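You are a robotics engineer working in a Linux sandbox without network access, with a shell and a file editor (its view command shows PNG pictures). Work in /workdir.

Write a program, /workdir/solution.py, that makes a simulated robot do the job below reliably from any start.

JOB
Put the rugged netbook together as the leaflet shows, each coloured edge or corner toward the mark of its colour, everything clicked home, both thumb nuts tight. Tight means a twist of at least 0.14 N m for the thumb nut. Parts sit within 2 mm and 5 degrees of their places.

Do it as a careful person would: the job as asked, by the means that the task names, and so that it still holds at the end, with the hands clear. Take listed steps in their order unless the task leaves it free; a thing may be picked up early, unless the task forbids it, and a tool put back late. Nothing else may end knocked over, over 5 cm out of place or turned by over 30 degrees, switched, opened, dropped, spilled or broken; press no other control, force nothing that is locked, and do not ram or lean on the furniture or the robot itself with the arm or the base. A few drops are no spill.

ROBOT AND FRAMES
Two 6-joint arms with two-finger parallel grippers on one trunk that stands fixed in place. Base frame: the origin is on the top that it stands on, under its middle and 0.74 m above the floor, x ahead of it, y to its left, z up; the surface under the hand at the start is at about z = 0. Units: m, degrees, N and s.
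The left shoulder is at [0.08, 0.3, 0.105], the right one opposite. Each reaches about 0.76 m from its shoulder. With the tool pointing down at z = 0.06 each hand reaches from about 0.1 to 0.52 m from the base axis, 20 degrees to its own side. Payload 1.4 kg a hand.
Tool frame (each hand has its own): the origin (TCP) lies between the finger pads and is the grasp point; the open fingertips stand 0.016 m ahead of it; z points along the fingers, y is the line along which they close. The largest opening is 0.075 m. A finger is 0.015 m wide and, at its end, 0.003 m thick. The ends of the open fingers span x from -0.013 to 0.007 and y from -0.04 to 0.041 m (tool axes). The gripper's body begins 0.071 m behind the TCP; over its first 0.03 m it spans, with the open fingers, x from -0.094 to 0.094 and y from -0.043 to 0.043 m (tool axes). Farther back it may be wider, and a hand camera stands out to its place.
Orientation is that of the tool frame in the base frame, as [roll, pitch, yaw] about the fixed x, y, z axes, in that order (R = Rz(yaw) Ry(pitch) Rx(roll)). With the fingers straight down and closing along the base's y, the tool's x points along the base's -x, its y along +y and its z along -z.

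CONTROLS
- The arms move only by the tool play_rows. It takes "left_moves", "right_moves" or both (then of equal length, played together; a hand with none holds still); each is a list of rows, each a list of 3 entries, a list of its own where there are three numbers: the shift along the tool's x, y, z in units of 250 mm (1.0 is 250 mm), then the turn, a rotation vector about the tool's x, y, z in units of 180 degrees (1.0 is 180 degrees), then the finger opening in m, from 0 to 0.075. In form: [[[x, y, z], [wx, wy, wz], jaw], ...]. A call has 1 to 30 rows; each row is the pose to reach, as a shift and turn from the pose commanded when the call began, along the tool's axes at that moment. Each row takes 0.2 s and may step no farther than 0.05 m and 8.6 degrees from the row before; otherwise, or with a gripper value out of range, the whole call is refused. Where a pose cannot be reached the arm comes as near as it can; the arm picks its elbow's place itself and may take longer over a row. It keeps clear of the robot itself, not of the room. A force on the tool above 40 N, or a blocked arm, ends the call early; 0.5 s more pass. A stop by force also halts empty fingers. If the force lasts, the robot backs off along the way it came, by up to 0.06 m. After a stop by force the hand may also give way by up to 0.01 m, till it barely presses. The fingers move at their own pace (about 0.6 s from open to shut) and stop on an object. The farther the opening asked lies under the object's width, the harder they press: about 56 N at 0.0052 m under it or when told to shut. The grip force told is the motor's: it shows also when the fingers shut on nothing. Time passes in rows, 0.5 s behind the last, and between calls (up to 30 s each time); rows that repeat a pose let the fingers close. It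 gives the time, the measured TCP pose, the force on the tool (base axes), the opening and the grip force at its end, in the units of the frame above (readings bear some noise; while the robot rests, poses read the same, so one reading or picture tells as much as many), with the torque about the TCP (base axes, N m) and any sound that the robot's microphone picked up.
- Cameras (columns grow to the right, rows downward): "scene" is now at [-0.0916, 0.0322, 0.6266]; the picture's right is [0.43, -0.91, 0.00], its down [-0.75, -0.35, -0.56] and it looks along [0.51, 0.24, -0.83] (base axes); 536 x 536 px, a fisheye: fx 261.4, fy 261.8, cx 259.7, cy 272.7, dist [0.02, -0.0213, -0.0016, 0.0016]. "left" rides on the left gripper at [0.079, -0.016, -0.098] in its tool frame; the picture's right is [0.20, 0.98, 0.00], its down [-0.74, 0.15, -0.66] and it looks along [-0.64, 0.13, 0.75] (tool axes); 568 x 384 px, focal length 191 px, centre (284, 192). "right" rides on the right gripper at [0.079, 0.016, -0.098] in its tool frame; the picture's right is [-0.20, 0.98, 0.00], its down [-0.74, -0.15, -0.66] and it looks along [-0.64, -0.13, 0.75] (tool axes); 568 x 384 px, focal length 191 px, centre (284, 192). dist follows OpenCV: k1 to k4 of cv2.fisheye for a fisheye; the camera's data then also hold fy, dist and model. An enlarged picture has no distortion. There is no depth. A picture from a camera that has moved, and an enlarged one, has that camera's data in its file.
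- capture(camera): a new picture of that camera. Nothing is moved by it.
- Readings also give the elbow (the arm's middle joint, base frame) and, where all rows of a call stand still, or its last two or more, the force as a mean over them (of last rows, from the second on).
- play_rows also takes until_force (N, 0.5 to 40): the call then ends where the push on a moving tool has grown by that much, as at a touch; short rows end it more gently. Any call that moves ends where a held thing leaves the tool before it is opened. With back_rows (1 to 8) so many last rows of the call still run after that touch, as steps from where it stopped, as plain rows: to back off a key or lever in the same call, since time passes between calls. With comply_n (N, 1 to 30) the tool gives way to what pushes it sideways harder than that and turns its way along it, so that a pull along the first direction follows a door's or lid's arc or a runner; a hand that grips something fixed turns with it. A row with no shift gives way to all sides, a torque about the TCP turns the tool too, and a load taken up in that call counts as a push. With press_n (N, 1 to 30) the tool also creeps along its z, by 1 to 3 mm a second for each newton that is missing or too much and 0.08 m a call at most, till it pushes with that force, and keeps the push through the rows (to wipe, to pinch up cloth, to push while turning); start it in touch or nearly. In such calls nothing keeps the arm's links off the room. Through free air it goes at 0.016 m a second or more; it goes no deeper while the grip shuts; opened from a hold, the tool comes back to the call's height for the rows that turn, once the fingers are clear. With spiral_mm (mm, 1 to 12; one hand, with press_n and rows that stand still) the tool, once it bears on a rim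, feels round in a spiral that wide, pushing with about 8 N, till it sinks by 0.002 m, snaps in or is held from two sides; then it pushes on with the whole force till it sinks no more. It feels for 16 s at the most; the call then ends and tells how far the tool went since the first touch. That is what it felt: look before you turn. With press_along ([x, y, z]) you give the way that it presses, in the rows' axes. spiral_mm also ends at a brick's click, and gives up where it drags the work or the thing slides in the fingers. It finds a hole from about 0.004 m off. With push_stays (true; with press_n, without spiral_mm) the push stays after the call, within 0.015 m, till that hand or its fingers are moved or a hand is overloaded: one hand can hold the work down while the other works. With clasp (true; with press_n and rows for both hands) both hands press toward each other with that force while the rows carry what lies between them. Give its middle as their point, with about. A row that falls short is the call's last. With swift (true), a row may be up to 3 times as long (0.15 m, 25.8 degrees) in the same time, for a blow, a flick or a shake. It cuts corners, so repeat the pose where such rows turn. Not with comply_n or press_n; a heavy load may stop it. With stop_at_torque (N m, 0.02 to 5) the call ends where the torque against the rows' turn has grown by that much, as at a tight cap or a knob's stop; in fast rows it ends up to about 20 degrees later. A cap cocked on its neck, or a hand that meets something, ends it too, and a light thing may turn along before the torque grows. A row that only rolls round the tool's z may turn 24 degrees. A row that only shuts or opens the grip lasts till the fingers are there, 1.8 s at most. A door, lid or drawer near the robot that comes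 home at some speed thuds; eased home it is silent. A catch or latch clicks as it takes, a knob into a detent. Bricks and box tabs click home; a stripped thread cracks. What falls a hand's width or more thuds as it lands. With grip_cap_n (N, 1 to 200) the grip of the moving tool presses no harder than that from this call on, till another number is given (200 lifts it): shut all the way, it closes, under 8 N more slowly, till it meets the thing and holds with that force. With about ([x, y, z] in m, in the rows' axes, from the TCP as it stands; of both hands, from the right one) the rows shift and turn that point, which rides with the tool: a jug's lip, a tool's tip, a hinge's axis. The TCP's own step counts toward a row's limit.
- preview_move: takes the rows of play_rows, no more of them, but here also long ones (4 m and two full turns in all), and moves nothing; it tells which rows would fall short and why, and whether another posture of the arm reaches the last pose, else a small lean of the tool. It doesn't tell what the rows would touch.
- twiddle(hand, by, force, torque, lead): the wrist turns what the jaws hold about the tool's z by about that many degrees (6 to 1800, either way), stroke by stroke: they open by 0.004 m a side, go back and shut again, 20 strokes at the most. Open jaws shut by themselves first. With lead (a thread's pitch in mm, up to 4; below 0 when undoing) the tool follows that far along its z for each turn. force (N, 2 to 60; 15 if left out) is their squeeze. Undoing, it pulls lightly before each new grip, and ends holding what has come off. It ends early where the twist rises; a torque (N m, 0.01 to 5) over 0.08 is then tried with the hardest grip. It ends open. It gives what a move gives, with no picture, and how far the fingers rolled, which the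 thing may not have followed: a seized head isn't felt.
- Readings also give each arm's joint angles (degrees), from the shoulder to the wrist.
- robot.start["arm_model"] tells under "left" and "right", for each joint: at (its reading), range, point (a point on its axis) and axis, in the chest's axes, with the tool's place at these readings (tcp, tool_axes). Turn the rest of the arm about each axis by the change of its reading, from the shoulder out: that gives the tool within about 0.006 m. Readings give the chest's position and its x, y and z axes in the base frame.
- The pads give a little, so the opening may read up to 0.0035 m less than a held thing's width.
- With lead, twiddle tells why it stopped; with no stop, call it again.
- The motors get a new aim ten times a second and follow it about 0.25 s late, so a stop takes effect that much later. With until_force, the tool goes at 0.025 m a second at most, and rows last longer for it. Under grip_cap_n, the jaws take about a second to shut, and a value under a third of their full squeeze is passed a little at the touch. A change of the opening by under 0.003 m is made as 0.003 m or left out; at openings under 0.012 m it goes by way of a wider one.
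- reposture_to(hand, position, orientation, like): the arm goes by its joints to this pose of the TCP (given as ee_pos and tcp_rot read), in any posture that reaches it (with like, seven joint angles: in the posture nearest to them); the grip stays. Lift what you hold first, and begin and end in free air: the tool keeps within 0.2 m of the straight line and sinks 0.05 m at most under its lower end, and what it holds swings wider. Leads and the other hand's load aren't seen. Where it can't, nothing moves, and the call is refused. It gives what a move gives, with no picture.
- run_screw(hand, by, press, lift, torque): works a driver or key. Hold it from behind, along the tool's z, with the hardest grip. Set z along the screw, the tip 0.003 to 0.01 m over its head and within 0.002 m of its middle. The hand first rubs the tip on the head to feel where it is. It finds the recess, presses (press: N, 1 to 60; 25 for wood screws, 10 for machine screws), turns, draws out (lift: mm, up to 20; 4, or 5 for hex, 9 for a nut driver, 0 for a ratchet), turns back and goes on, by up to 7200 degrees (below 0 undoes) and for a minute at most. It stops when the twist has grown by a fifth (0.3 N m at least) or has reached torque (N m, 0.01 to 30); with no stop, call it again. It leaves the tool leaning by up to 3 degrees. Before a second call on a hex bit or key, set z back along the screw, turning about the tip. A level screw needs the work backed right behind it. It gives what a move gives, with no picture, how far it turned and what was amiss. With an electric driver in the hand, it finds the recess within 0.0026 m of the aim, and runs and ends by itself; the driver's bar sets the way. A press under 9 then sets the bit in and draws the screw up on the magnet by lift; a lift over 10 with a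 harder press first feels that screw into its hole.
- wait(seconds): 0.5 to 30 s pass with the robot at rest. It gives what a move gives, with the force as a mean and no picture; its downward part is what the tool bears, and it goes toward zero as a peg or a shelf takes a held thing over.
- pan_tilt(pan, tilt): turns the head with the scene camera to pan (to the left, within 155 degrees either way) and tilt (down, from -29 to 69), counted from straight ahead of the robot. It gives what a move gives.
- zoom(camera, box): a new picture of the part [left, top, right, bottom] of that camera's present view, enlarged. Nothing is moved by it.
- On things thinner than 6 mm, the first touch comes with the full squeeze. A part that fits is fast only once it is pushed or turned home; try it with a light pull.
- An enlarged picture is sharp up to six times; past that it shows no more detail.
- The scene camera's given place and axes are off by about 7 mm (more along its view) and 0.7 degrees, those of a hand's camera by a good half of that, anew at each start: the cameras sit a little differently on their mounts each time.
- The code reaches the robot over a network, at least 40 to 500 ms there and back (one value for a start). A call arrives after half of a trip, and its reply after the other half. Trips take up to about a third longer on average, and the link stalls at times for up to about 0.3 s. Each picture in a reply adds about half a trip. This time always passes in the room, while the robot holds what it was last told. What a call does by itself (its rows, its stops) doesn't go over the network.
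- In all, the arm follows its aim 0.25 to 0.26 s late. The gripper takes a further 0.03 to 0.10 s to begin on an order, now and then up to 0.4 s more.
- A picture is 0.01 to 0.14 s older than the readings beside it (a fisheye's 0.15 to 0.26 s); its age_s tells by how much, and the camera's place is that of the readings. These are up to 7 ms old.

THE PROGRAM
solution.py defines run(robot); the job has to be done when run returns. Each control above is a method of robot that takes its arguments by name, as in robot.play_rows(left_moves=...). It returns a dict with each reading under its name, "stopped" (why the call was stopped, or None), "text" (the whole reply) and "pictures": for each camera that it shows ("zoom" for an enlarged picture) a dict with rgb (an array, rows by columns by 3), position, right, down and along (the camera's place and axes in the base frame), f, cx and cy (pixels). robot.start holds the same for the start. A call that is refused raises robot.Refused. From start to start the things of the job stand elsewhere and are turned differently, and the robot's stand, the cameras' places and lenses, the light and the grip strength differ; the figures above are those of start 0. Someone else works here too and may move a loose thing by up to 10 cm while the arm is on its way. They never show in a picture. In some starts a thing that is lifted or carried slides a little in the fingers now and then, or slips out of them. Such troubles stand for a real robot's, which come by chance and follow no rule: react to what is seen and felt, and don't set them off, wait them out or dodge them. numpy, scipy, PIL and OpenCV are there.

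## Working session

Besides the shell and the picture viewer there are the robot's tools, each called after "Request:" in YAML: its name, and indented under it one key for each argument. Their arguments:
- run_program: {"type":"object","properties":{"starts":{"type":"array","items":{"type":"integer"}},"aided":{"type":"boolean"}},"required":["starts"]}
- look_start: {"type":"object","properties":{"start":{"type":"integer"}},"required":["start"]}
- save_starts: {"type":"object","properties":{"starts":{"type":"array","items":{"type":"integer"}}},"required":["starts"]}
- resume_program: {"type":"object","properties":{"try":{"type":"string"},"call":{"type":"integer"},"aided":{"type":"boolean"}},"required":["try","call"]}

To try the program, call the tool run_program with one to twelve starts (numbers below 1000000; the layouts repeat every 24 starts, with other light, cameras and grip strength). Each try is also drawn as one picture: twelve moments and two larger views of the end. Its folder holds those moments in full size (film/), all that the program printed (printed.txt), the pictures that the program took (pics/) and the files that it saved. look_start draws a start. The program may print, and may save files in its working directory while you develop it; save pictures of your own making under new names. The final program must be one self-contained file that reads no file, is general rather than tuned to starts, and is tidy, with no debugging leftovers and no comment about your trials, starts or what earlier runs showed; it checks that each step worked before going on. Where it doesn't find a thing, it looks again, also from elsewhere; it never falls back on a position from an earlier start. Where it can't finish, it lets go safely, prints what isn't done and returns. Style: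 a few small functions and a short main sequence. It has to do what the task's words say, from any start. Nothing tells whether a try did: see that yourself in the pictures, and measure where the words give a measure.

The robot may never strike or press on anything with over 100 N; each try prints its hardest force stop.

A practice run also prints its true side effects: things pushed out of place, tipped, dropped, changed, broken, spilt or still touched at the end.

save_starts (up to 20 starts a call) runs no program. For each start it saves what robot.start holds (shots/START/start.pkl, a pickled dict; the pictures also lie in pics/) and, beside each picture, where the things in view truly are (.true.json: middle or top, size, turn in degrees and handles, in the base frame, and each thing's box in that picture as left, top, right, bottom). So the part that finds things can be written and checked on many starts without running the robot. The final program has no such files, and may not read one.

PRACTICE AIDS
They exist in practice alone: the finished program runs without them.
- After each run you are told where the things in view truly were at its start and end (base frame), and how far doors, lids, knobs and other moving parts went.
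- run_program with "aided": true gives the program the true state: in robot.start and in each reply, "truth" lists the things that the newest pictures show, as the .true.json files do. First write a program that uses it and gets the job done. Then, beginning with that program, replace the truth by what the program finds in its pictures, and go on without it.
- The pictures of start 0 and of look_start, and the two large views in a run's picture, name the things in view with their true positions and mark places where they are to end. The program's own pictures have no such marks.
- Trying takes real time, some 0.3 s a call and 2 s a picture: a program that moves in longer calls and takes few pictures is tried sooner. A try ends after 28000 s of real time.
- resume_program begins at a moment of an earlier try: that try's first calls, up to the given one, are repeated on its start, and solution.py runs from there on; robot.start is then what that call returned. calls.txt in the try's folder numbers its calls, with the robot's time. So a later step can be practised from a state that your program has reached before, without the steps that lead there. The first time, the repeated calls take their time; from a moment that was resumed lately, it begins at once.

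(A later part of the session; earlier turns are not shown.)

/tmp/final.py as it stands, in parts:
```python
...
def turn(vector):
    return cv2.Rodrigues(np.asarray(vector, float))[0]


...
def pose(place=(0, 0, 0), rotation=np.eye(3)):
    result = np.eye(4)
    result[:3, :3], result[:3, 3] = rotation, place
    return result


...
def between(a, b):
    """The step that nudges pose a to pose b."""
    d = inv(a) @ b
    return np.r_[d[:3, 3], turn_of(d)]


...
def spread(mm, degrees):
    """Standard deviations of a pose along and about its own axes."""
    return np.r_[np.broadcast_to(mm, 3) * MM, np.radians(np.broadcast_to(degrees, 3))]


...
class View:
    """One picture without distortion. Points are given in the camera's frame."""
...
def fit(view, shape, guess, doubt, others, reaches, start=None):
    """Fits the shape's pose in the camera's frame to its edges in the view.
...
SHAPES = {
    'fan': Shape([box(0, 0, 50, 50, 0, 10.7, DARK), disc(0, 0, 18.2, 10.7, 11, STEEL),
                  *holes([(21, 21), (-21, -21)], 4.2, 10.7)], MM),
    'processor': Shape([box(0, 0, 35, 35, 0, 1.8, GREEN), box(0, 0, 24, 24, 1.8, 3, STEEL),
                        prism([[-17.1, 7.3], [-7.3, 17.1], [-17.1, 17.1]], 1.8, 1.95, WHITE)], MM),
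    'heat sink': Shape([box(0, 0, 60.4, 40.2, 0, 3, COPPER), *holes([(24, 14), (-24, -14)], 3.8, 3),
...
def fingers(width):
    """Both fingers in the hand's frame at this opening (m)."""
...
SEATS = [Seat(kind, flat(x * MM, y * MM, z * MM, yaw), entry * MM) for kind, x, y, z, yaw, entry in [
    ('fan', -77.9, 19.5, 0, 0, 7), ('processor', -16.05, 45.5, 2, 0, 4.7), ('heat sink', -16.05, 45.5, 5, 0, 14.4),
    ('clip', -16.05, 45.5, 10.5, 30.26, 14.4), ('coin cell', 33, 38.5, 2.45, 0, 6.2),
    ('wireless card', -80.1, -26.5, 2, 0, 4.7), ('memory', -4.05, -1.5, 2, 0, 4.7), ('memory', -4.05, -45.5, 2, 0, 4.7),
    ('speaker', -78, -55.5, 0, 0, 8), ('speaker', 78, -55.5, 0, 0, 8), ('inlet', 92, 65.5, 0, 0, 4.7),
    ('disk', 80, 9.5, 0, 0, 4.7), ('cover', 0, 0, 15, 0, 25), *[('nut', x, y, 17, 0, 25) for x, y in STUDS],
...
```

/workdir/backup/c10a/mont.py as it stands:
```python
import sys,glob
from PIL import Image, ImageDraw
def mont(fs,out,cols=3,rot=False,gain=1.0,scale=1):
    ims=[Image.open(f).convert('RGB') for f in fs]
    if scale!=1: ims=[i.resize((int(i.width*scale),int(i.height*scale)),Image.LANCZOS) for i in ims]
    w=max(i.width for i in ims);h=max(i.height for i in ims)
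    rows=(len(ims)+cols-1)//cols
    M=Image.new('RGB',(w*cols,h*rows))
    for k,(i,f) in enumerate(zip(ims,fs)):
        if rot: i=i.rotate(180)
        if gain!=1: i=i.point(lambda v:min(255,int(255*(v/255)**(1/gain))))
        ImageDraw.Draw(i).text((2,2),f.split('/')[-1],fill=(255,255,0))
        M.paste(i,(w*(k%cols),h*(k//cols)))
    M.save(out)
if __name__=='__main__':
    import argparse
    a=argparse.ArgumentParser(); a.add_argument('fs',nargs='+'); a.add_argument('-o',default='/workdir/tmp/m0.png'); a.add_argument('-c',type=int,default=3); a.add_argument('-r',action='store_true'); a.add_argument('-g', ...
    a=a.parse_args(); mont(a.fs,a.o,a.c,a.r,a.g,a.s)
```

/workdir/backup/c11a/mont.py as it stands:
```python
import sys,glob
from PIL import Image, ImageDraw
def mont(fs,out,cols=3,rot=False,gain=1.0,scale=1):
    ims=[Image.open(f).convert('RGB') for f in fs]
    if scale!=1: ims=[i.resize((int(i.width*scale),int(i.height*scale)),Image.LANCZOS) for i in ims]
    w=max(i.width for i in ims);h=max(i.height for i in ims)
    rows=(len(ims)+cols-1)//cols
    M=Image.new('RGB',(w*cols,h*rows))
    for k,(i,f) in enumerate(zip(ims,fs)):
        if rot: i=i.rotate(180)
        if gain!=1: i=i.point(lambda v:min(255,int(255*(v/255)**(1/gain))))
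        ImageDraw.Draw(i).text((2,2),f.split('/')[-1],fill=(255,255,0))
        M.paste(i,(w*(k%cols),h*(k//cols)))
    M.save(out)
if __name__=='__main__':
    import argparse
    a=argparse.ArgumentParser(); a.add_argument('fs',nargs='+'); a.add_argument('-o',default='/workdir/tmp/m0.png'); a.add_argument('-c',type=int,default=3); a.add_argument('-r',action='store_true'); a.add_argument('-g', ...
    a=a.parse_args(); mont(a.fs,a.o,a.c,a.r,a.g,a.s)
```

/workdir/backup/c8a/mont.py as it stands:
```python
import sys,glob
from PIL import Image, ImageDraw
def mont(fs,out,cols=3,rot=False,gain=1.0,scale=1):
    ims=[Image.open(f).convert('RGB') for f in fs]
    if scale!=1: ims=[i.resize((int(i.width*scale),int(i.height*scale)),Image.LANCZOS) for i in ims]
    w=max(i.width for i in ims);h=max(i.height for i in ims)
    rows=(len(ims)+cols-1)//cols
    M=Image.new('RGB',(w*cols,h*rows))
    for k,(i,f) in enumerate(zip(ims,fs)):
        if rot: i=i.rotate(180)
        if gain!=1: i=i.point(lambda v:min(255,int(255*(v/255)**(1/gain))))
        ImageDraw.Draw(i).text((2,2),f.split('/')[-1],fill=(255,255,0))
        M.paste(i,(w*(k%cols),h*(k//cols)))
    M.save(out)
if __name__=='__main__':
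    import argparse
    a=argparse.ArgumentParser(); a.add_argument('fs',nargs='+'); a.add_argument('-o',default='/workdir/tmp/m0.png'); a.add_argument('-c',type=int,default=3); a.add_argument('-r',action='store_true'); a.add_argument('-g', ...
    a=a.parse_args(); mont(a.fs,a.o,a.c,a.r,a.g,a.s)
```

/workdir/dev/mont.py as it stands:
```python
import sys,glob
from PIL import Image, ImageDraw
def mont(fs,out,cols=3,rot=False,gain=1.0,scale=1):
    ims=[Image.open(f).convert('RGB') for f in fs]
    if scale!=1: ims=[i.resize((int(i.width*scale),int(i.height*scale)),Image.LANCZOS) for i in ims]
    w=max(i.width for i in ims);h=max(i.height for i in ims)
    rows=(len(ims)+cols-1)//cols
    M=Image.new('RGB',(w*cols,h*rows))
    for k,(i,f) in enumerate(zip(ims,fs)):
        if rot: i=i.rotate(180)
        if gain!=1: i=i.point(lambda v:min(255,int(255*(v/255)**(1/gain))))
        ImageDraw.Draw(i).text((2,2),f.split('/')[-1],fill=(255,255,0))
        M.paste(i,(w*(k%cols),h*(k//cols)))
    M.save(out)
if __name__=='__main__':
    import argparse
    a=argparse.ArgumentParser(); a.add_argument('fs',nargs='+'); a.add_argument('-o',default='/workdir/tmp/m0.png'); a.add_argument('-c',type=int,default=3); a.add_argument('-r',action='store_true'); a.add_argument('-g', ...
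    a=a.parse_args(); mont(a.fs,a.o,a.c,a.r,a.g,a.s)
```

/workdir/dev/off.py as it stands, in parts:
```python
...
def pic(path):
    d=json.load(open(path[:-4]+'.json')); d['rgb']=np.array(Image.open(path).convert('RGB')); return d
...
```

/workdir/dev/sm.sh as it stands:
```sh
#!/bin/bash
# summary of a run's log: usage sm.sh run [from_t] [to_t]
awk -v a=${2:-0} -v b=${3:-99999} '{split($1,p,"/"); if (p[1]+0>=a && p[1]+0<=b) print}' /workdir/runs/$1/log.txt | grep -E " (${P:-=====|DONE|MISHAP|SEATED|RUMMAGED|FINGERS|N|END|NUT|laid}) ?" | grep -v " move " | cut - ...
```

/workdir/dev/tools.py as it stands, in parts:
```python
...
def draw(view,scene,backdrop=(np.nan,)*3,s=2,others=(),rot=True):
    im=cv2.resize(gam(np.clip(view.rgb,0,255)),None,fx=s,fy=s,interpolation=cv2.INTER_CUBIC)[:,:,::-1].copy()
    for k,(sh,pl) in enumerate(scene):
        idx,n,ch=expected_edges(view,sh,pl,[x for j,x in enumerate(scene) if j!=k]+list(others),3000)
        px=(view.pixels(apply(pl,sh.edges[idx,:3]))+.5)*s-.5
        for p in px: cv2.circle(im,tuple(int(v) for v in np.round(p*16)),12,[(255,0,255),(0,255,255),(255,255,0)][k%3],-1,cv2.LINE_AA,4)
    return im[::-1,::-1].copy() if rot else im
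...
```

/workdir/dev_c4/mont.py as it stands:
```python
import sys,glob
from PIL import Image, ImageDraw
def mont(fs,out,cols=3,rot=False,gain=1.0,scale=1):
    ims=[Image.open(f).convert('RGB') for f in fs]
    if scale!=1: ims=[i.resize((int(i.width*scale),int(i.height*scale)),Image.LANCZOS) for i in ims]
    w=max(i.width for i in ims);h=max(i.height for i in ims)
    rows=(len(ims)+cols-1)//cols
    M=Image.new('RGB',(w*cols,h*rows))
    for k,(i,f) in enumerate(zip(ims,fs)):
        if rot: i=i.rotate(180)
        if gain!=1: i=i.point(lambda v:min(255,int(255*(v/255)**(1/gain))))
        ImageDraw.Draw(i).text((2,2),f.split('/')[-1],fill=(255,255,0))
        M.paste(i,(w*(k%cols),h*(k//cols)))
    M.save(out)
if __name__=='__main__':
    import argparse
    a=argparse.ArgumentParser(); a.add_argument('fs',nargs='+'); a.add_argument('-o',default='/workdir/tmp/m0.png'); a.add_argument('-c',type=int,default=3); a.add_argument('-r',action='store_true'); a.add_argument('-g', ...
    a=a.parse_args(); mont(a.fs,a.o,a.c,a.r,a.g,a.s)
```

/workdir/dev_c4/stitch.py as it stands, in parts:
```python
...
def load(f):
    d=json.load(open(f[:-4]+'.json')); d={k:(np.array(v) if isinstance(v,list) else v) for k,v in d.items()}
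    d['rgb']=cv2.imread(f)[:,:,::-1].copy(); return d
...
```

```bash
cd /workdir/dev; cat >> off.py <<'EOF'
def meta(run,n):
    with open(f'/workdir/runs/{run}/meta.pkl','rb') as f:
        while True:
            m=pickle.load(f)
            if m['n']==n: break
    for p in sorted(glob.glob(f'/workdir/runs/{run}/pics/*.json')):
        d=json.load(open(p))
        if abs(d['f']-m['f'])<1e-3*m['f'] and np.allclose(d['position'],m['told'][:3,3],atol=2e-4) and abs(d['cx']-.5-m['centre'][0])<.1:
            v=View(pic(p[:-5]+'.png')); v.place=m['place']; v.blind=[(fingers(round(2*(w-.0243),4)),q) for w,q in m['blind']]; return v,m
EOF
cat > t_roll.py <<'EOF'
from off import *
ims=[]
for run,n in [('029_start23',121),('029_start23',122),('029_start23',123),('029_start21',130)]:
    v,m=meta(run,n); net=m['scene'][1][1]; seat=net@SEATS[15].place
    fits=[fit(v,SHAPES['battery'],seat,spread(15,(20,5,5)),v.blind,(4,3,2,1,.6),seat@pose((0,y,z),turn([np.radians(t),0,0]))) for y,z,t in product((0,.004),(0,.003,.006,.009),(7,0,-7,-14,-21,-28))]
    fits.sort(key=lambda f:-f[1])
    for f in fits[:2]: print(run,n,f[1],between(seat,f[0])*U)
    ims.append(draw(v,[(SHAPES['battery'],fits[0][0])],s=1,rot=True))
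cv2.imwrite('/workdir/tmp/m0.png',np.vstack([np.hstack(ims[:2]),np.hstack(ims[2:])]))
EOF
python3 t_roll.py; grep -h "misfit" -B0 ../runs/02[589]_start*/log.txt >/dev/null; for r in 028_start10 028_start12 028_start15 028_start17 029_start20 029_start22; do grep -E "CHECK battery" -B1 ../runs/$r/log.txt | grep misfit | head -2 | cut -c1-80; done
```

```text
029_start23 121 0.9895470383275261 [-0.75 -0.43  9.   -0.07  0.26  0.12]
029_start23 121 0.9895470383275261 [-0.75 -0.43  9.   -0.08  0.26  0.12]
029_start23 122 0.9112271540469974 [ -2.01  -0.88   7.5  -22.84  -0.07   0.01]
029_start23 122 0.9112271540469974 [ -2.01  -0.88   7.5  -22.84  -0.07   0.01]
029_start23 123 0.943127962085308 [  1.04   0.62   7.89 -22.35   0.32  -0.26]
029_start23 123 0.943127962085308 [  1.04   0.62   7.89 -22.35   0.32  -0.26]
029_start21 130 0.916256157635468 [ 1.37  2.57  5.33  7.24  2.81 -0.26]
029_start21 130 0.916256157635468 [ 1.37  2.57  5.33  7.25  2.81 -0.26]
2576/4252 misfit [ 1.34  0.02  8.01  0.99  0.68 -0.39]
2592/4281 misfit [ 0.77 -0.88  6.26  0.44  0.95 -0.03]
2740/4669 misfit [ 1.35  4.27  7.89 -0.53  0.61 -0.08]
2865/4832 misfit [1.03 7.41 8.82 1.38 9.35 0.79]
2799/4350 misfit [0.59 1.95 5.03 0.44 0.53 0.  ]
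2676/4246 misfit [ 2.11 -0.76  6.37 -1.17  0.62 -0.06]
2693/4276 misfit [ 2.35 -0.27  4.01 -0.83 -0.42 -0.1 ]
3024/5822 misfit [ 2.    1.04  6.14 -0.85  1.06  0.27]
3038/5855 misfit [ 1.85  0.56  6.16 -0.66 -1.48 -0.57]
3485/6167 misfit [ 0.17  0.62  3.6  -0.35 -0.16  0.07]
```

View /workdir/tmp/m0.png

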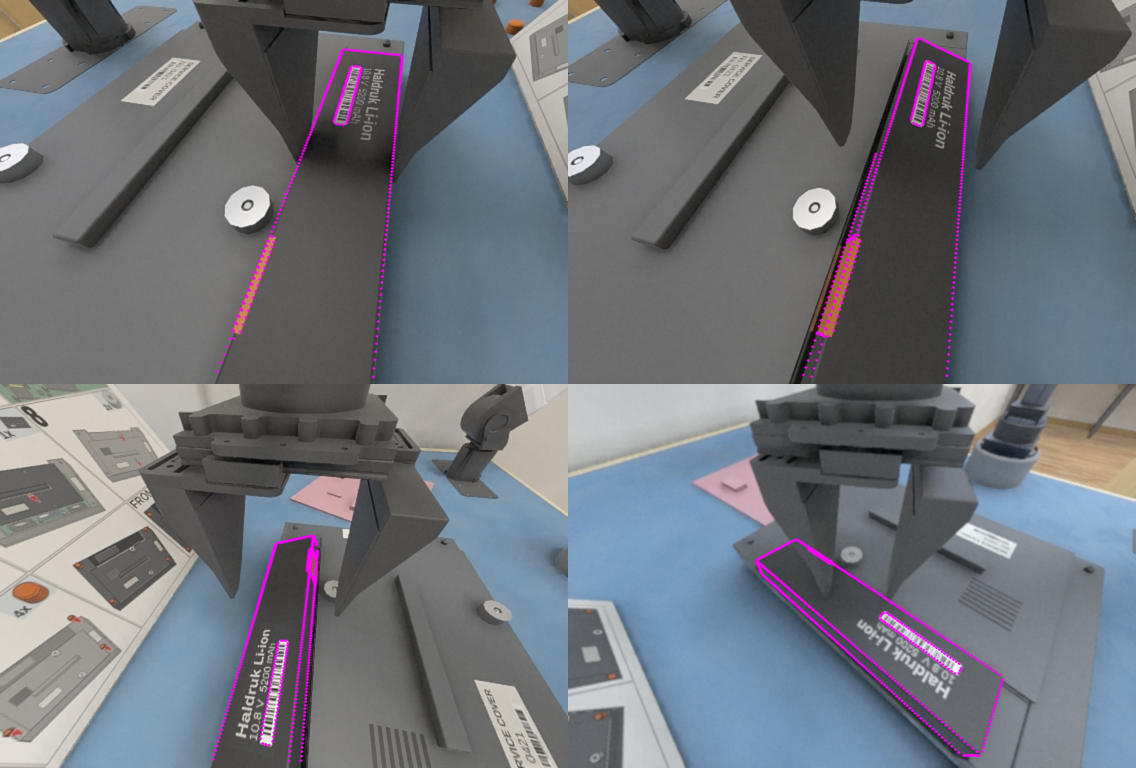

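```bash
cd /workdir/dev; P="=====|MISHAP|gripped|locate|trim|align|DONE|pic|search" W=125 ./sm.sh 029_start23 240 470; echo; P="=====|MISHAP|gripped|locate|trim|DONE|pic|search" W=125 ./sm.sh 029_start22 300 400; echo;  P="=====|MISHAP|gripped|regauge|register|align|SEATED|touch|DONE|pic" W=125 ./sm.sh 029_start20 340 446
```

```text
264/457 search heat sink 0.03 0.92
264/457 locate heat sink 0.89 [ 3.26 -2.53 -0.88  0.05  1.83 -0.38] [ 296.85 -309.63    2.13]
264/457 pic 12 locate
266/460 align 0 [ 9.07  3.76 -0.    1.82 -5.02  0.21] above 17.13
268/463 align 1 [ 1.11  0.27 -0.   -0.1  -0.03  0.14] above 13.10
272/469 trim [ 0.    0.   -6.01] -6.30
273/472 trim [-0.37  0.1  -6.3 ] -6.39
274/474 trim [-0.23  0.28 -6.39] -6.57
276/477 trim [-0.25  0.61 -6.57] -6.86
277/479 trim [-0.19  0.66 -6.86] -7.24
279/482 gripped [-4.69  2.85  5.59 -2.12  0.04 -0.7 ] 0.00 60.40 37.50
279/482 MISHAP the fingers didn't close on the heat sink as they should
307/566 pic 13 rummage
307/569 ===== heat sink right 40.20 strain 2.95 1.47 lean 0.00
346/608 search heat sink 0.03 0.90
346/608 locate heat sink 0.92 [ 4.55  1.73 -0.46  1.1  -0.16  1.25] [ 318.6  -316.44    0.5 ]
346/608 pic 14 locate
348/612 align 0 [ 7.4  -0.02 -0.   -0.3  -4.8  -0.04] above 20.58
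350/613 align 1 [ 0.61  0.54 -0.   -0.02 -0.16  0.36] above 15.74
353/618 trim [ 0.    0.   -4.04] -4.24
355/620 trim [-0.33 -0.09 -4.24] -4.15
356/623 trim [-0.2  -0.02 -4.15] -4.13
357/625 trim [-0.16  0.21 -4.13] -4.04
359/627 trim [-0.11  0.48 -4.04] -4.05
360/630 gripped [ 0.66 -0.33  4.14  0.26 -2.38 -0.39] 38.90 40.20 56.30
360/630 MISHAP the fingers didn't close on the heat sink as they should
370/655 ===== heat sink right 60.40 strain 6.62 1.69 lean 0.00
386/674 search heat sink 0.03 0.92
386/675 locate heat sink 0.77 [-0.64 -2.23  1.3  -1.86 -0.06  1.53] [ 319.41 -314.25    1.78]
386/675 pic 15 locate
388/680 locate heat sink 0.72 [-0.24  0.48  0.19 -0.07 -0.08 -0.09] [ 319.62 -314.74    1.96]
388/680 pic 16 locate
391/685 align 0 [ 7.19 -1.86 -0.   -0.88 -4.36 -0.22] above 17.08
392/687 align 1 [ 0.2   0.43 -0.    0.12 -0.02  0.09] above 14.35
396/692 trim [ 0.    0.   -2.66] -2.76
397/696 trim [-0.13  0.   -2.76] -2.87
399/699 trim [-0.06 -0.19 -2.87] -3.09
400/701 trim [ 0.01 -0.29 -3.09] -3.60
402/705 trim [ 0.13 -0.36 -3.6 ] -3.61
403/708 gripped [-1.55 -2.84  3.52  1.49  0.2  -0.02] 34.80 60.40 56.00
403/708 MISHAP the fingers didn't close on the heat sink as they should
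417/740 ===== heat sink right 40.20 strain 10.95 1.44 lean 0.00
429/755 search heat sink 0.03 0.92
429/755 locate heat sink 0.90 [-8.    3.9  -0.99  1.89 -0.06 -2.16] [ 327.4  -319.08    1.  ]
429/755 pic 17 locate
431/759 locate heat sink 0.85 [ 0.11 -0.55  0.25  0.07  0.11  0.21] [ 327.34 -318.52    1.25]
431/759 pic 18 locate
433/762 align 0 [ 8.52 -0.28 -0.   -0.22 -4.32  0.15] above 19.37
435/764 align 1 [-0.24  0.59 -0.    0.14 -0.19 -0.14] above 14.51
438/771 trim [ 0.    0.   -3.41] -3.71
440/774 trim [-0.19  0.4  -3.71] -3.61
441/777 trim [-0.16  0.4  -3.61] -3.60
442/780 trim [-0.16  0.41 -3.6 ] -3.60
444/783 trim [-0.17  0.12 -3.6 ] -3.61
446/788 gripped [ 1.02  0.62  3.94  0.31 -2.26  0.11] 38.90 40.20 56.30
455/811 align 0 [ 2.29  5.6  -0.    2.93 -1.03 -0.14] above 13.64
457/815 align 1 [-0.72  1.59 -0.    0.37  0.22  0.28] above 7.24
458/818 align 2 [ 0.03 -0.7  -0.   -0.16  0.01 -0.12] above 7.18
470/847 ===== heat sink left 40.20 strain 1.46 2.99 lean 0.00

316/588 ===== heat sink left 40.20 strain 3.06 3.47 lean 5.00
339/618 search heat sink 0.03 0.88
339/619 locate heat sink 0.76 [ -7.53 -11.09   1.88  -2.17   4.13  -0.36] [121.23 -40.97   4.95]
339/619 pic 13 locate
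342/625 locate heat sink 0.69 [-0.6  -0.86  0.33 -0.74  0.    0.09] [121.41 -41.97   5.36]
342/625 pic 14 locate
352/635 trim [ 0.    0.   -3.01] -3.81
353/637 trim [-0.7   0.05 -3.81] -3.82
355/639 trim [-0.64  0.17 -3.82] -4.24
356/641 trim [-0.53  0.22 -4.24] -4.35
358/643 trim [ 0.1   0.3  -4.35] -4.77
359/645 gripped [-2.74 -0.18  4.41 -2.44  1.35 -0.09] 23.00 40.20 50.10
359/645 MISHAP the fingers didn't close on the heat sink as they should
374/680 ===== heat sink right 40.20 strain 2.00 1.70 lean 5.00
390/699 search heat sink 0.03 0.94
390/700 locate heat sink 0.79 [ 3.95  4.64 -0.68  3.49 -1.99 -0.34] [120.94 -35.98   4.17]
390/700 pic 15 locate
393/706 locate heat sink 0.76 [ 1.1  -0.49 -0.18 -0.28 -0.3  -0.2 ] [122.06 -35.56   3.94]
393/706 pic 16 locate

344/621 ===== heat sink right 40.20 strain 5.64 11.57 lean 30.00
355/635 pic 14 locate
358/638 align 0 [ 7.81  0.53 -0.    1.05 -3.67 -0.27] above 18.38
359/639 align 1 [ 1.01 -0.24 -0.   -0.07 -0.2  -0.17] above 18.06
370/654 gripped [ 0.39  4.27  1.54  0.49 -1.45  0.17] 38.90 40.20 54.20
378/675 register 0.88 [-1.42 -3.06  2.27 -0.28 -0.01 -0.33]
378/676 regauge 0.58 [-1.77 -0.17  0.44 -0.06  3.99 -0.03]
378/676 regauge 0.72 [ 0.56  0.07 -0.17 -0.08  0.43 -1.39]
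378/676 pic 15 held
378/676 align 0 [-3.38  4.63 -0.    1.28 -0.21  1.36] above 21.39
382/684 align 1 [-2.28  0.25 -0.    0.19  0.04  0.35] above 7.62
383/687 align 2 [-0.4   0.02 -0.    0.09 -0.57  0.09] above 7.83
383/689 register 0.84 [ 0.11 -0.47  0.19  0.02  0.01  0.06]
383/690 regauge 0.61 [ 1.78  0.12 -0.49  0.03  0.46  0.02]
383/690 pic 16 held
383/690 align 0 [-0.35  2.23 -0.   -0.49 -0.3   0.24] above 7.45
386/696 align 1 [-2.03 -0.12 -0.   -1.02 -0.25  0.14] above 5.00
388/700 align 2 [ 0.32 -0.18 -0.   -1.19 -0.82 -0.12] above 4.41
397/720 touch 7.50 depth 9.40
410/757 register 0.81 [ 0.17  0.71 -0.46 -0.12 -0.03 -0.1 ]
410/758 regauge 0.27 [ 0.48 -0.01 -1.22 -0.02  0.38  0.02]
410/758 regauge 0.86 [-2.93  0.13  1.89 -0.49 10.35 -0.5 ]
410/758 pic 17 held
410/758 SEATED 0 13.29 8.87 9.40
414/768 register 0.87 [ 0.08 -0.48 -0.13  0.03 -0.05  0.03]
414/769 regauge 0.89 [-0.02 -0.1   0.05 -0.01  0.1   0.17]
414/769 pic 18 held
414/769 align 0 [ -2.1   -2.9   -0.   -12.66  -0.66   0.62] above 3.45
416/774 align 1 [-1.21 -0.31 -0.   -6.56  2.88  0.19] above 10.04
418/777 align 2 [-0.49  0.8  -0.   -6.23  2.83  0.19] above 7.33
419/780 align 3 [-0.28  1.07 -0.   -6.41  2.77  0.06] above 2.32
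421/783 align 4 [-0.49  1.52 -0.   -6.37  2.8   0.15] above 5.83
422/786 align 5 [-0.76  0.08 -0.   -6.33  2.8  -0.01] above 11.54
424/790 align 6 [-0.66 -0.01 -0.   -6.32  2.8  -0.01] above 11.64
425/793 align 7 [-0.52 -0.53 -0.   -6.51  2.88 -0.01] above 9.64
426/796 align 8 [-0.14  0.34 -0.   -6.44  2.86  0.04] above 8.23
428/799 align 9 [-0.03 -0.   -0.   -6.47  2.78  0.  ] above 7.93
429/802 align 10 [-0.34 -0.75 -0.   -6.43  2.71 -0.04] above 11.54
431/805 align 11 [ 0.37 -0.17 -0.   -6.44  2.77  0.  ] above 8.33
432/808 align 12 [-0.14 -1.65 -0.   -6.58  2.77 -0.1 ] above 12.04
434/812 align 13 [ 0.79  0.01 -0.   -6.49  2.74 -0.09] above 4.62
435/814 align 14 [ 0.12 -1.03 -0.   -6.58  2.78 -0.05] above 9.94
436/817 align 15 [-0.18 -0.83 -0.   -6.58  2.78 -0.05] above 9.94
438/820 align 16 [ 0.85  1.45 -0.   -6.15  2.6  -0.03] above 6.12
439/824 align 17 [-0.25  0.33 -0.   -6.48  2.75  0.06] above 6.83
441/827 align 18 [-0.4   0.16 -0.   -6.28  2.66  0.06] above 13.05
442/831 align 19 [ 0.7   1.08 -0.   -6.34  2.73  0.01] above 5.12
444/833 MISHAP the right hand doesn't settle
```

```bash
cd /workdir/dev; O=../runs/029_start23/ov; Q=../runs/029_start22/ov; python3 mont.py $O/01[2457]_* $Q/01[46]_* -c 2 -g 1.3 && echo ok; grep -h -A1 "===== heat" ../runs/02[689]_start*/log.txt >/dev/null; for r in ../runs/02[89]_start*; do grep -E " gripped .* (40.20|60.40) " $r/log.txt | cut -c1-100; done
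```

```text
ok
319/479 gripped [ 1.23 -0.2   0.64 -0.55  0.26  0.02] 38.90 40.20 53.50
377/543 gripped [-0.72 -0.07  2.83 -0.2  -0.79  0.03] 38.90 40.20 54.30
286/436 gripped [ 0.72 -0.16  3.73  1.68 -0.68 -0.22] 58.80 60.40 57.80
339/504 gripped [ 1.69 -3.38  2.78  0.12 -1.11 -0.21] 38.80 40.20 58.40
333/465 gripped [ 2.28 -0.92  3.94  0.52 -0.6  -0.37] 58.80 60.40 55.50
447/607 gripped [ 0.36 -0.69  2.52  0.37 -0.99 -0.14] 38.90 40.20 56.50
416/599 gripped [ 1.22  3.28  1.67  0.14 -0.55 -0.18] 39.00 40.20 56.00
320/575 gripped [-0.05  1.78  1.92 -0.05 -0.29  0.24] 58.80 60.40 54.20
370/654 gripped [ 0.39  4.27  1.54  0.49 -1.45  0.17] 38.90 40.20 54.20
511/946 gripped [ 0.35 -1.96  2.01  0.15 -1.67 -0.56] 38.90 40.20 53.80
374/646 gripped [ 1.56  0.35  1.95 -1.48 -0.15  0.37] 39.10 40.20 54.70
289/540 gripped [ 2.29 -0.38  2.11 -0.02 -1.49 -0.  ] 58.80 60.40 50.30
359/645 gripped [-2.74 -0.18  4.41 -2.44  1.35 -0.09] 23.00 40.20 50.10
405/721 gripped [-0.01  0.26  0.12  0.03 -1.11  0.07] 38.90 40.20 49.70
465/836 gripped [ 1.26 -2.65  3.23  0.37 -2.91 -0.33] 38.90 40.20 49.70
279/482 gripped [-4.69  2.85  5.59 -2.12  0.04 -0.7 ] 0.00 60.40 37.50
360/630 gripped [ 0.66 -0.33  4.14  0.26 -2.38 -0.39] 38.90 40.20 56.30
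403/708 gripped [-1.55 -2.84  3.52  1.49  0.2  -0.02] 34.80 60.40 56.00
446/788 gripped [ 1.02  0.62  3.94  0.31 -2.26  0.11] 38.90 40.20 56.30
503/894 gripped [ 1.34 -1.26  1.72  0.28 -1.12 -0.27] 38.90 40.20 55.90
```

View /workdir/tmp/m0.png

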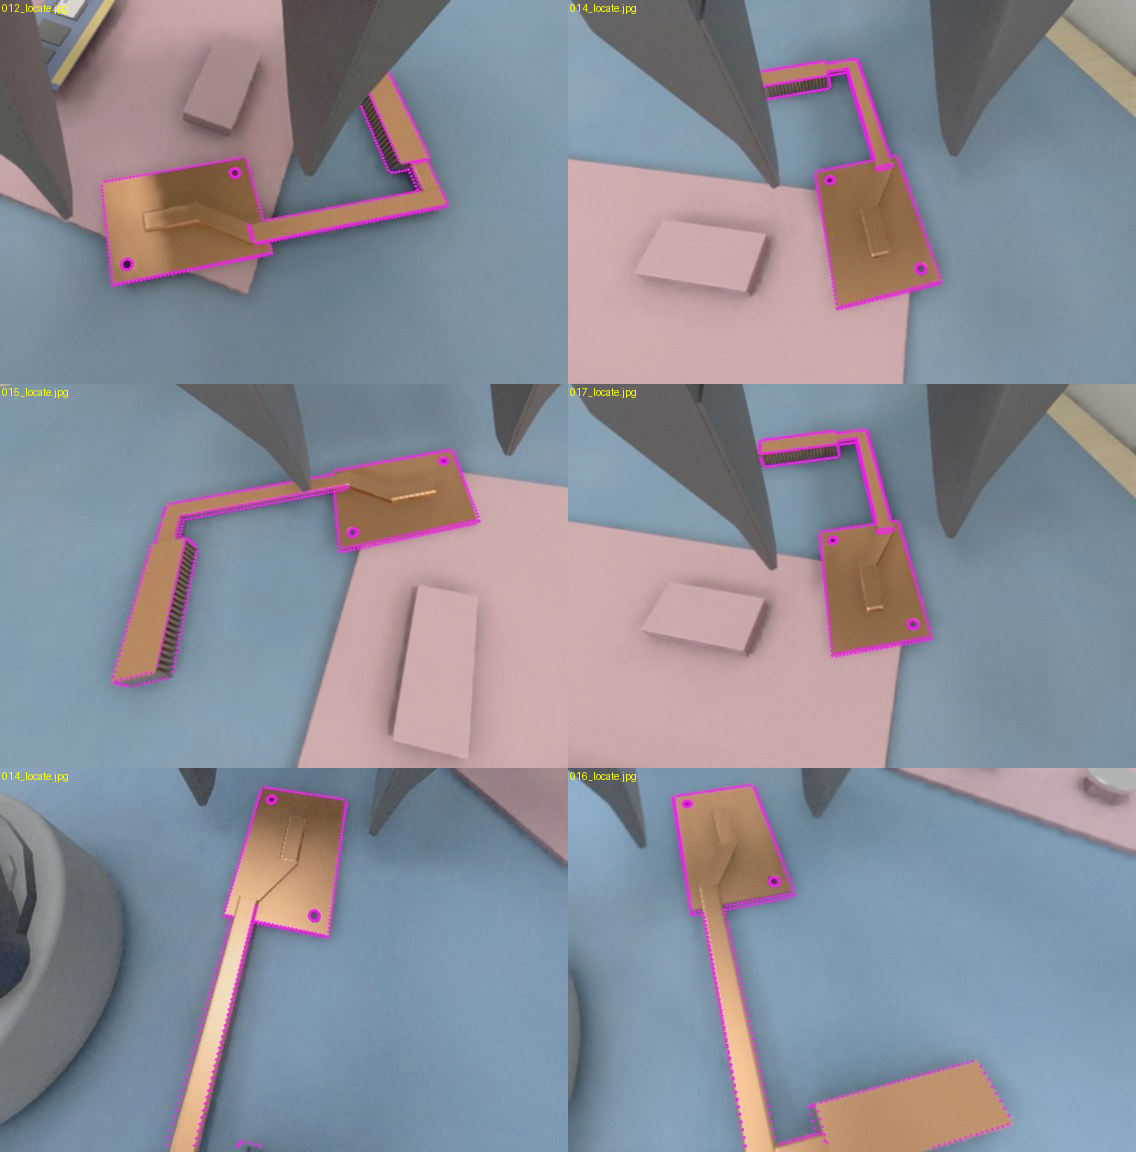

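```bash
cd /workdir/dev; P="=====|MISHAP|gripped|SEATED|pressed|push|PUSHED|CHECK|DONE|align|RUMMAGED|direct" W=115 ./sm.sh 029_start20 3255 3530 | awk '/align/{n++; if (n%4) next} {print}'; echo; P="=====|MISHAP|register|pic|SEATED|DONE" W=115 ./sm.sh 029_start21 1385 1425;  P="=====|MISHAP|register|pic|SEATED|DONE" W=115 ./sm.sh 029_start21 3385 3416; ls ../runs/029_start21/ov/*noreg*
```

```text
3264/6179 align 0 [ 1.13 -0.03 -0.   -0.04 -0.02  0.13] above 7.01
3275/6203 SEATED 0 0.65 1.34 3.10
3277/6208 pressed 10.00 [-1.08, 2.15, 11.2] False [167.02  61.61  43.98]
3279/6212 pressed 15.00 [-0.25, 0.63, 15.41] False [166.71  61.38  43.59]
3280/6215 pressed 20.00 [-0.77, 1.03, 21.23] False [166.4  61.1  43.3]
3282/6219 pressed 25.00 [-0.65, 1.05, 24.51] False [165.91  61.94  40.43]
3283/6224 pressed 30.00 [-0.45, 2.17, 29.92] False [165.2   63.05  38.76]
3284/6228 pressed 35.00 [-0.3, 3.16, 35.17] False [165.18  63.26  38.27]
3293/6260 align 2 [ 2.46  0.1  -0.    1.34 -0.27  0.03] above -4.62
3300/6283 align 6 [ 4.73 -2.9  -0.    0.44 -1.09 -0.1 ] above 0.23
3308/6308 align 10 [ 8.67 -9.46 -0.   -2.04 -2.5  -0.11] above 7.68
3316/6341 align 14 [ 2.41 -3.78 -0.    0.15 -0.43 -0.22] above 7.93
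3324/6373 align 18 [ 3.35 -4.91 -0.   -0.1  -0.57 -0.23] above 10.12
3328/6386 MISHAP the left hand doesn't settle
3341/6428 align 2 [  8.61 -13.32  -0.    -4.4   -3.01  -0.18] above 37.88
3351/6458 align 6 [  7.74 -14.29  -0.    -5.04  -1.81   0.2 ] above 38.71
3360/6488 align 10 [  7.26 -14.83  -0.    -5.38  -1.37   0.36] above 38.54
3370/6515 align 14 [  7.13 -13.78  -0.    -4.67  -1.76   0.08] above 38.05
3379/6538 align 18 [  6.96 -13.89  -0.    -4.65  -1.72   0.09] above 38.46
3407/6598 direct foot 0 76 None
3407/6600 direct foot 0 76 None
3407/6602 direct foot 0 76 None
3407/6602 MISHAP no way is found to bring the foot to its seat
3431/6624 RUMMAGED foot 1.36 [420.64 160.15  40.78] 0.00 1.92
3431/6625 direct foot 44 76 4.34
3431/6625 ===== foot left 18.00 strain 2.00 2.34 lean 0.00
3450/6638 align 2 [-0.22  2.35 -0.    0.24  0.21  0.04] above 13.88
3458/6647 gripped [-0.24 -2.86 -0.68 -0.77  0.83 -0.18] 14.20 18.00 53.80
3468/6658 align 2 [ 0.07  1.1  -0.    0.1   0.54  0.24] above 4.50
3472/6663 align 2 [ 0.15 -0.36 -0.   -0.51 -0.16 -0.03] above 9.01
3479/6676 SEATED 0 0.79 0.05 3.10
3481/6680 pressed 10.00 [-0.65, 1.75, 11.08] False [306.71  58.82  37.9 ]
3483/6683 pressed 15.00 [-2.19, 3.14, 17.29] False [306.32  58.53  37.24]
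3484/6686 pressed 20.00 [-1.23, 2.72, 21.68] False [306.23  58.48  36.66]
3486/6690 pressed 25.00 [-1.7, 3.11, 24.94] False [304.55  59.82  32.2 ]
3487/6693 pressed 30.00 [-1.84, 3.38, 30.84] False [303.86  60.17  31.23]
3488/6696 pressed 34.67 [-1.13, 3.07, 35.68] False [303.13  59.59  30.34]
3493/6707 push left 1.44 34.56 -75.00
3493/6709 CHECK foot 1.43 0.72 0.63 True
3504/6717 pressed 10.00 [-1.79, 1.78, 12.08] False [307.53  58.71  50.85]
3505/6719 pressed 15.00 [-2.01, 2.47, 16.81] True [306.42  58.64  48.99]
3506/6721 PUSHED 0.91 [ 1.76  2.25  0.6   0.44  0.46 -0.21] True
3510/6726 DONE foot 1
3510/6727 direct foot 16 42 12.38
3510/6728 ===== foot left 18.00 strain 6.34 6.05 lean 30.00
3527/6741 align 0 [ 4.6   1.48 -0.    1.02 -1.57 -0.16] above 8.30

1390/2638 register 0.88 [-1.27 -1.54  0.65  0.11  0.28 -0.02]
1390/2643 pic 82 inspect
1390/2643 DONE speaker 11
1390/2645 ===== speaker right 15.80 strain 7.55 8.14 lean 35.00
1402/2663 pic 83 locate
1423/2699 register 0.27 [-0.78  3.   -1.04  0.51 -0.18 -0.06]
1423/2700 pic 84 noreg
1423/2700 MISHAP the netbook isn't seen where it stood
3398/6581 pic 161 locate
3415/6599 register 0.34 [-3.75 -0.34 -3.53 -0.45 -0.49  0.1 ]
3415/6599 pic 162 noreg
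3415/6599 MISHAP the netbook isn't seen where it stood
../runs/029_start21/ov/084_noreg.jpg
../runs/029_start21/ov/162_noreg.jpg
```

```bash
cd /workdir/dev; for r in ../runs/029_start*; do awk '/===== foot/{on=1; printf "\n%s L%s: ", substr(FILENAME,length(FILENAME)-9,2), $NF} on&&/ touch /{printf "t%.1f ",$3} on&&/ gripped /{printf "w%s ", $(NF-2)} on&&/SEATED/{printf "S(%.1f,%.1f) ",$4,$5} on&&/ pressed /{printf "%d%s@%.1f ",$3,($0~/True/?"+":""),$NF+0} on&&/CHECK/{printf "C(%.1f,%.1f) ",$4,$5} on&&/DONE/{printf "OK"} on&&/MISHAP/{printf "X "}' <(sed 's/ *\]$//' $r/log.txt); done; python3 mont.py ../runs/029_start21/ov/*noreg* ../runs/028_start15/ov/*noreg* -c 2 -g 1.3 && echo ok
```

```text
/d L5.00: w13.90 t-0.3 S(0.5,0.5) 10@42.7 15+@41.2 OK
/d L0.00: w14.20 t-0.7 S(0.6,0.3) 10@41.2 15+@39.4 OK
/d L5.00: 
/d L0.00: w13.90 t1.0 S(0.7,1.3) 10@44.0 15@43.6 20@43.3 25@40.4 30@38.8 35@38.3 X X 
/d L0.00: w14.20 t-0.3 S(0.8,0.1) 10@37.9 15@37.2 20@36.7 25@32.2 30@31.2 34@30.3 C(1.4,0.7) 10@50.9 15+@49.0 OK
/d L30.00: w13.90 t-0.0 S(1.0,0.9) 10@42.1 15+@40.0 C(0.2,0.7) 10@51.1 15@49.5 20@48.2 25@42.8 25@41.2 C(1.4,0.1) 10@50.8 15@49.8 20@48.7 25@41.7 25+@41.3 OK
/d L0.00: w14.10 t-1.3 S(1.2,-0.8) 10@41.6 15@41.1 20@40.8 25@40.0 30@37.6 35@36.8 C(0.9,0.7) 10@52.6 15+@51.1 OK
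/d L0.00: w13.90 t1.0 S(1.8,1.9) 10@42.3 15@41.7 20@40.8 25@35.6 30@34.5 31@34.3 t-0.8 S(1.4,-0.7) 10@37.5 15+@36.5 C(0.5,0.4) 10@50.9 15+@49.1 OK
/d L0.00: w13.90 t-0.5 S(1.6,0.1) 10+@38.1 OK
/d L15.00: w13.90 
/d L5.00: w14.10 X 
/d L0.00: w14.30 t-0.4 S(1.3,-1.4) 10@38.1 15@37.1 20@36.6 25@31.8 30@30.7 31@30.4 OK
/d L5.00: w14.10 t-0.3 S(0.5,-0.1) 10@38.8 15+@37.3 OK
/d L0.00: w14.10 t-0.3 S(0.4,0.5) 10@39.1 15+@37.6 OK
/d L5.00: w14.30 t0.6 S(1.2,0.6) 10@40.6 15@39.9 20@39.2 25@34.5 30@33.4 35@32.6 t-0.0 S(1.1,0.4) 10@39.9 15@39.3 20@38.4 25@34.0 30@32.7 35@32.2 C(0.2,0.3) 10@49.1 15+@47.5 OK
/d L30.00: w14.30 t0.1 S(0.2,1.2) 10@42.9 15+@40.0 OK
/d L20.00: w14.10 t-0.4 S(0.2,-0.0) 10@41.1 15+@39.7 OK
/d L25.00: w13.90 t0.9 S(0.8,1.4) 10@44.5 15+@42.5 OK
/d L35.00: w13.90 t0.6 S(1.5,0.8) 10@46.5 15+@45.1 OK
/d L40.00: w14.30 t-0.1 S(1.0,0.8) 10@42.6 15+@40.5 OKok
```

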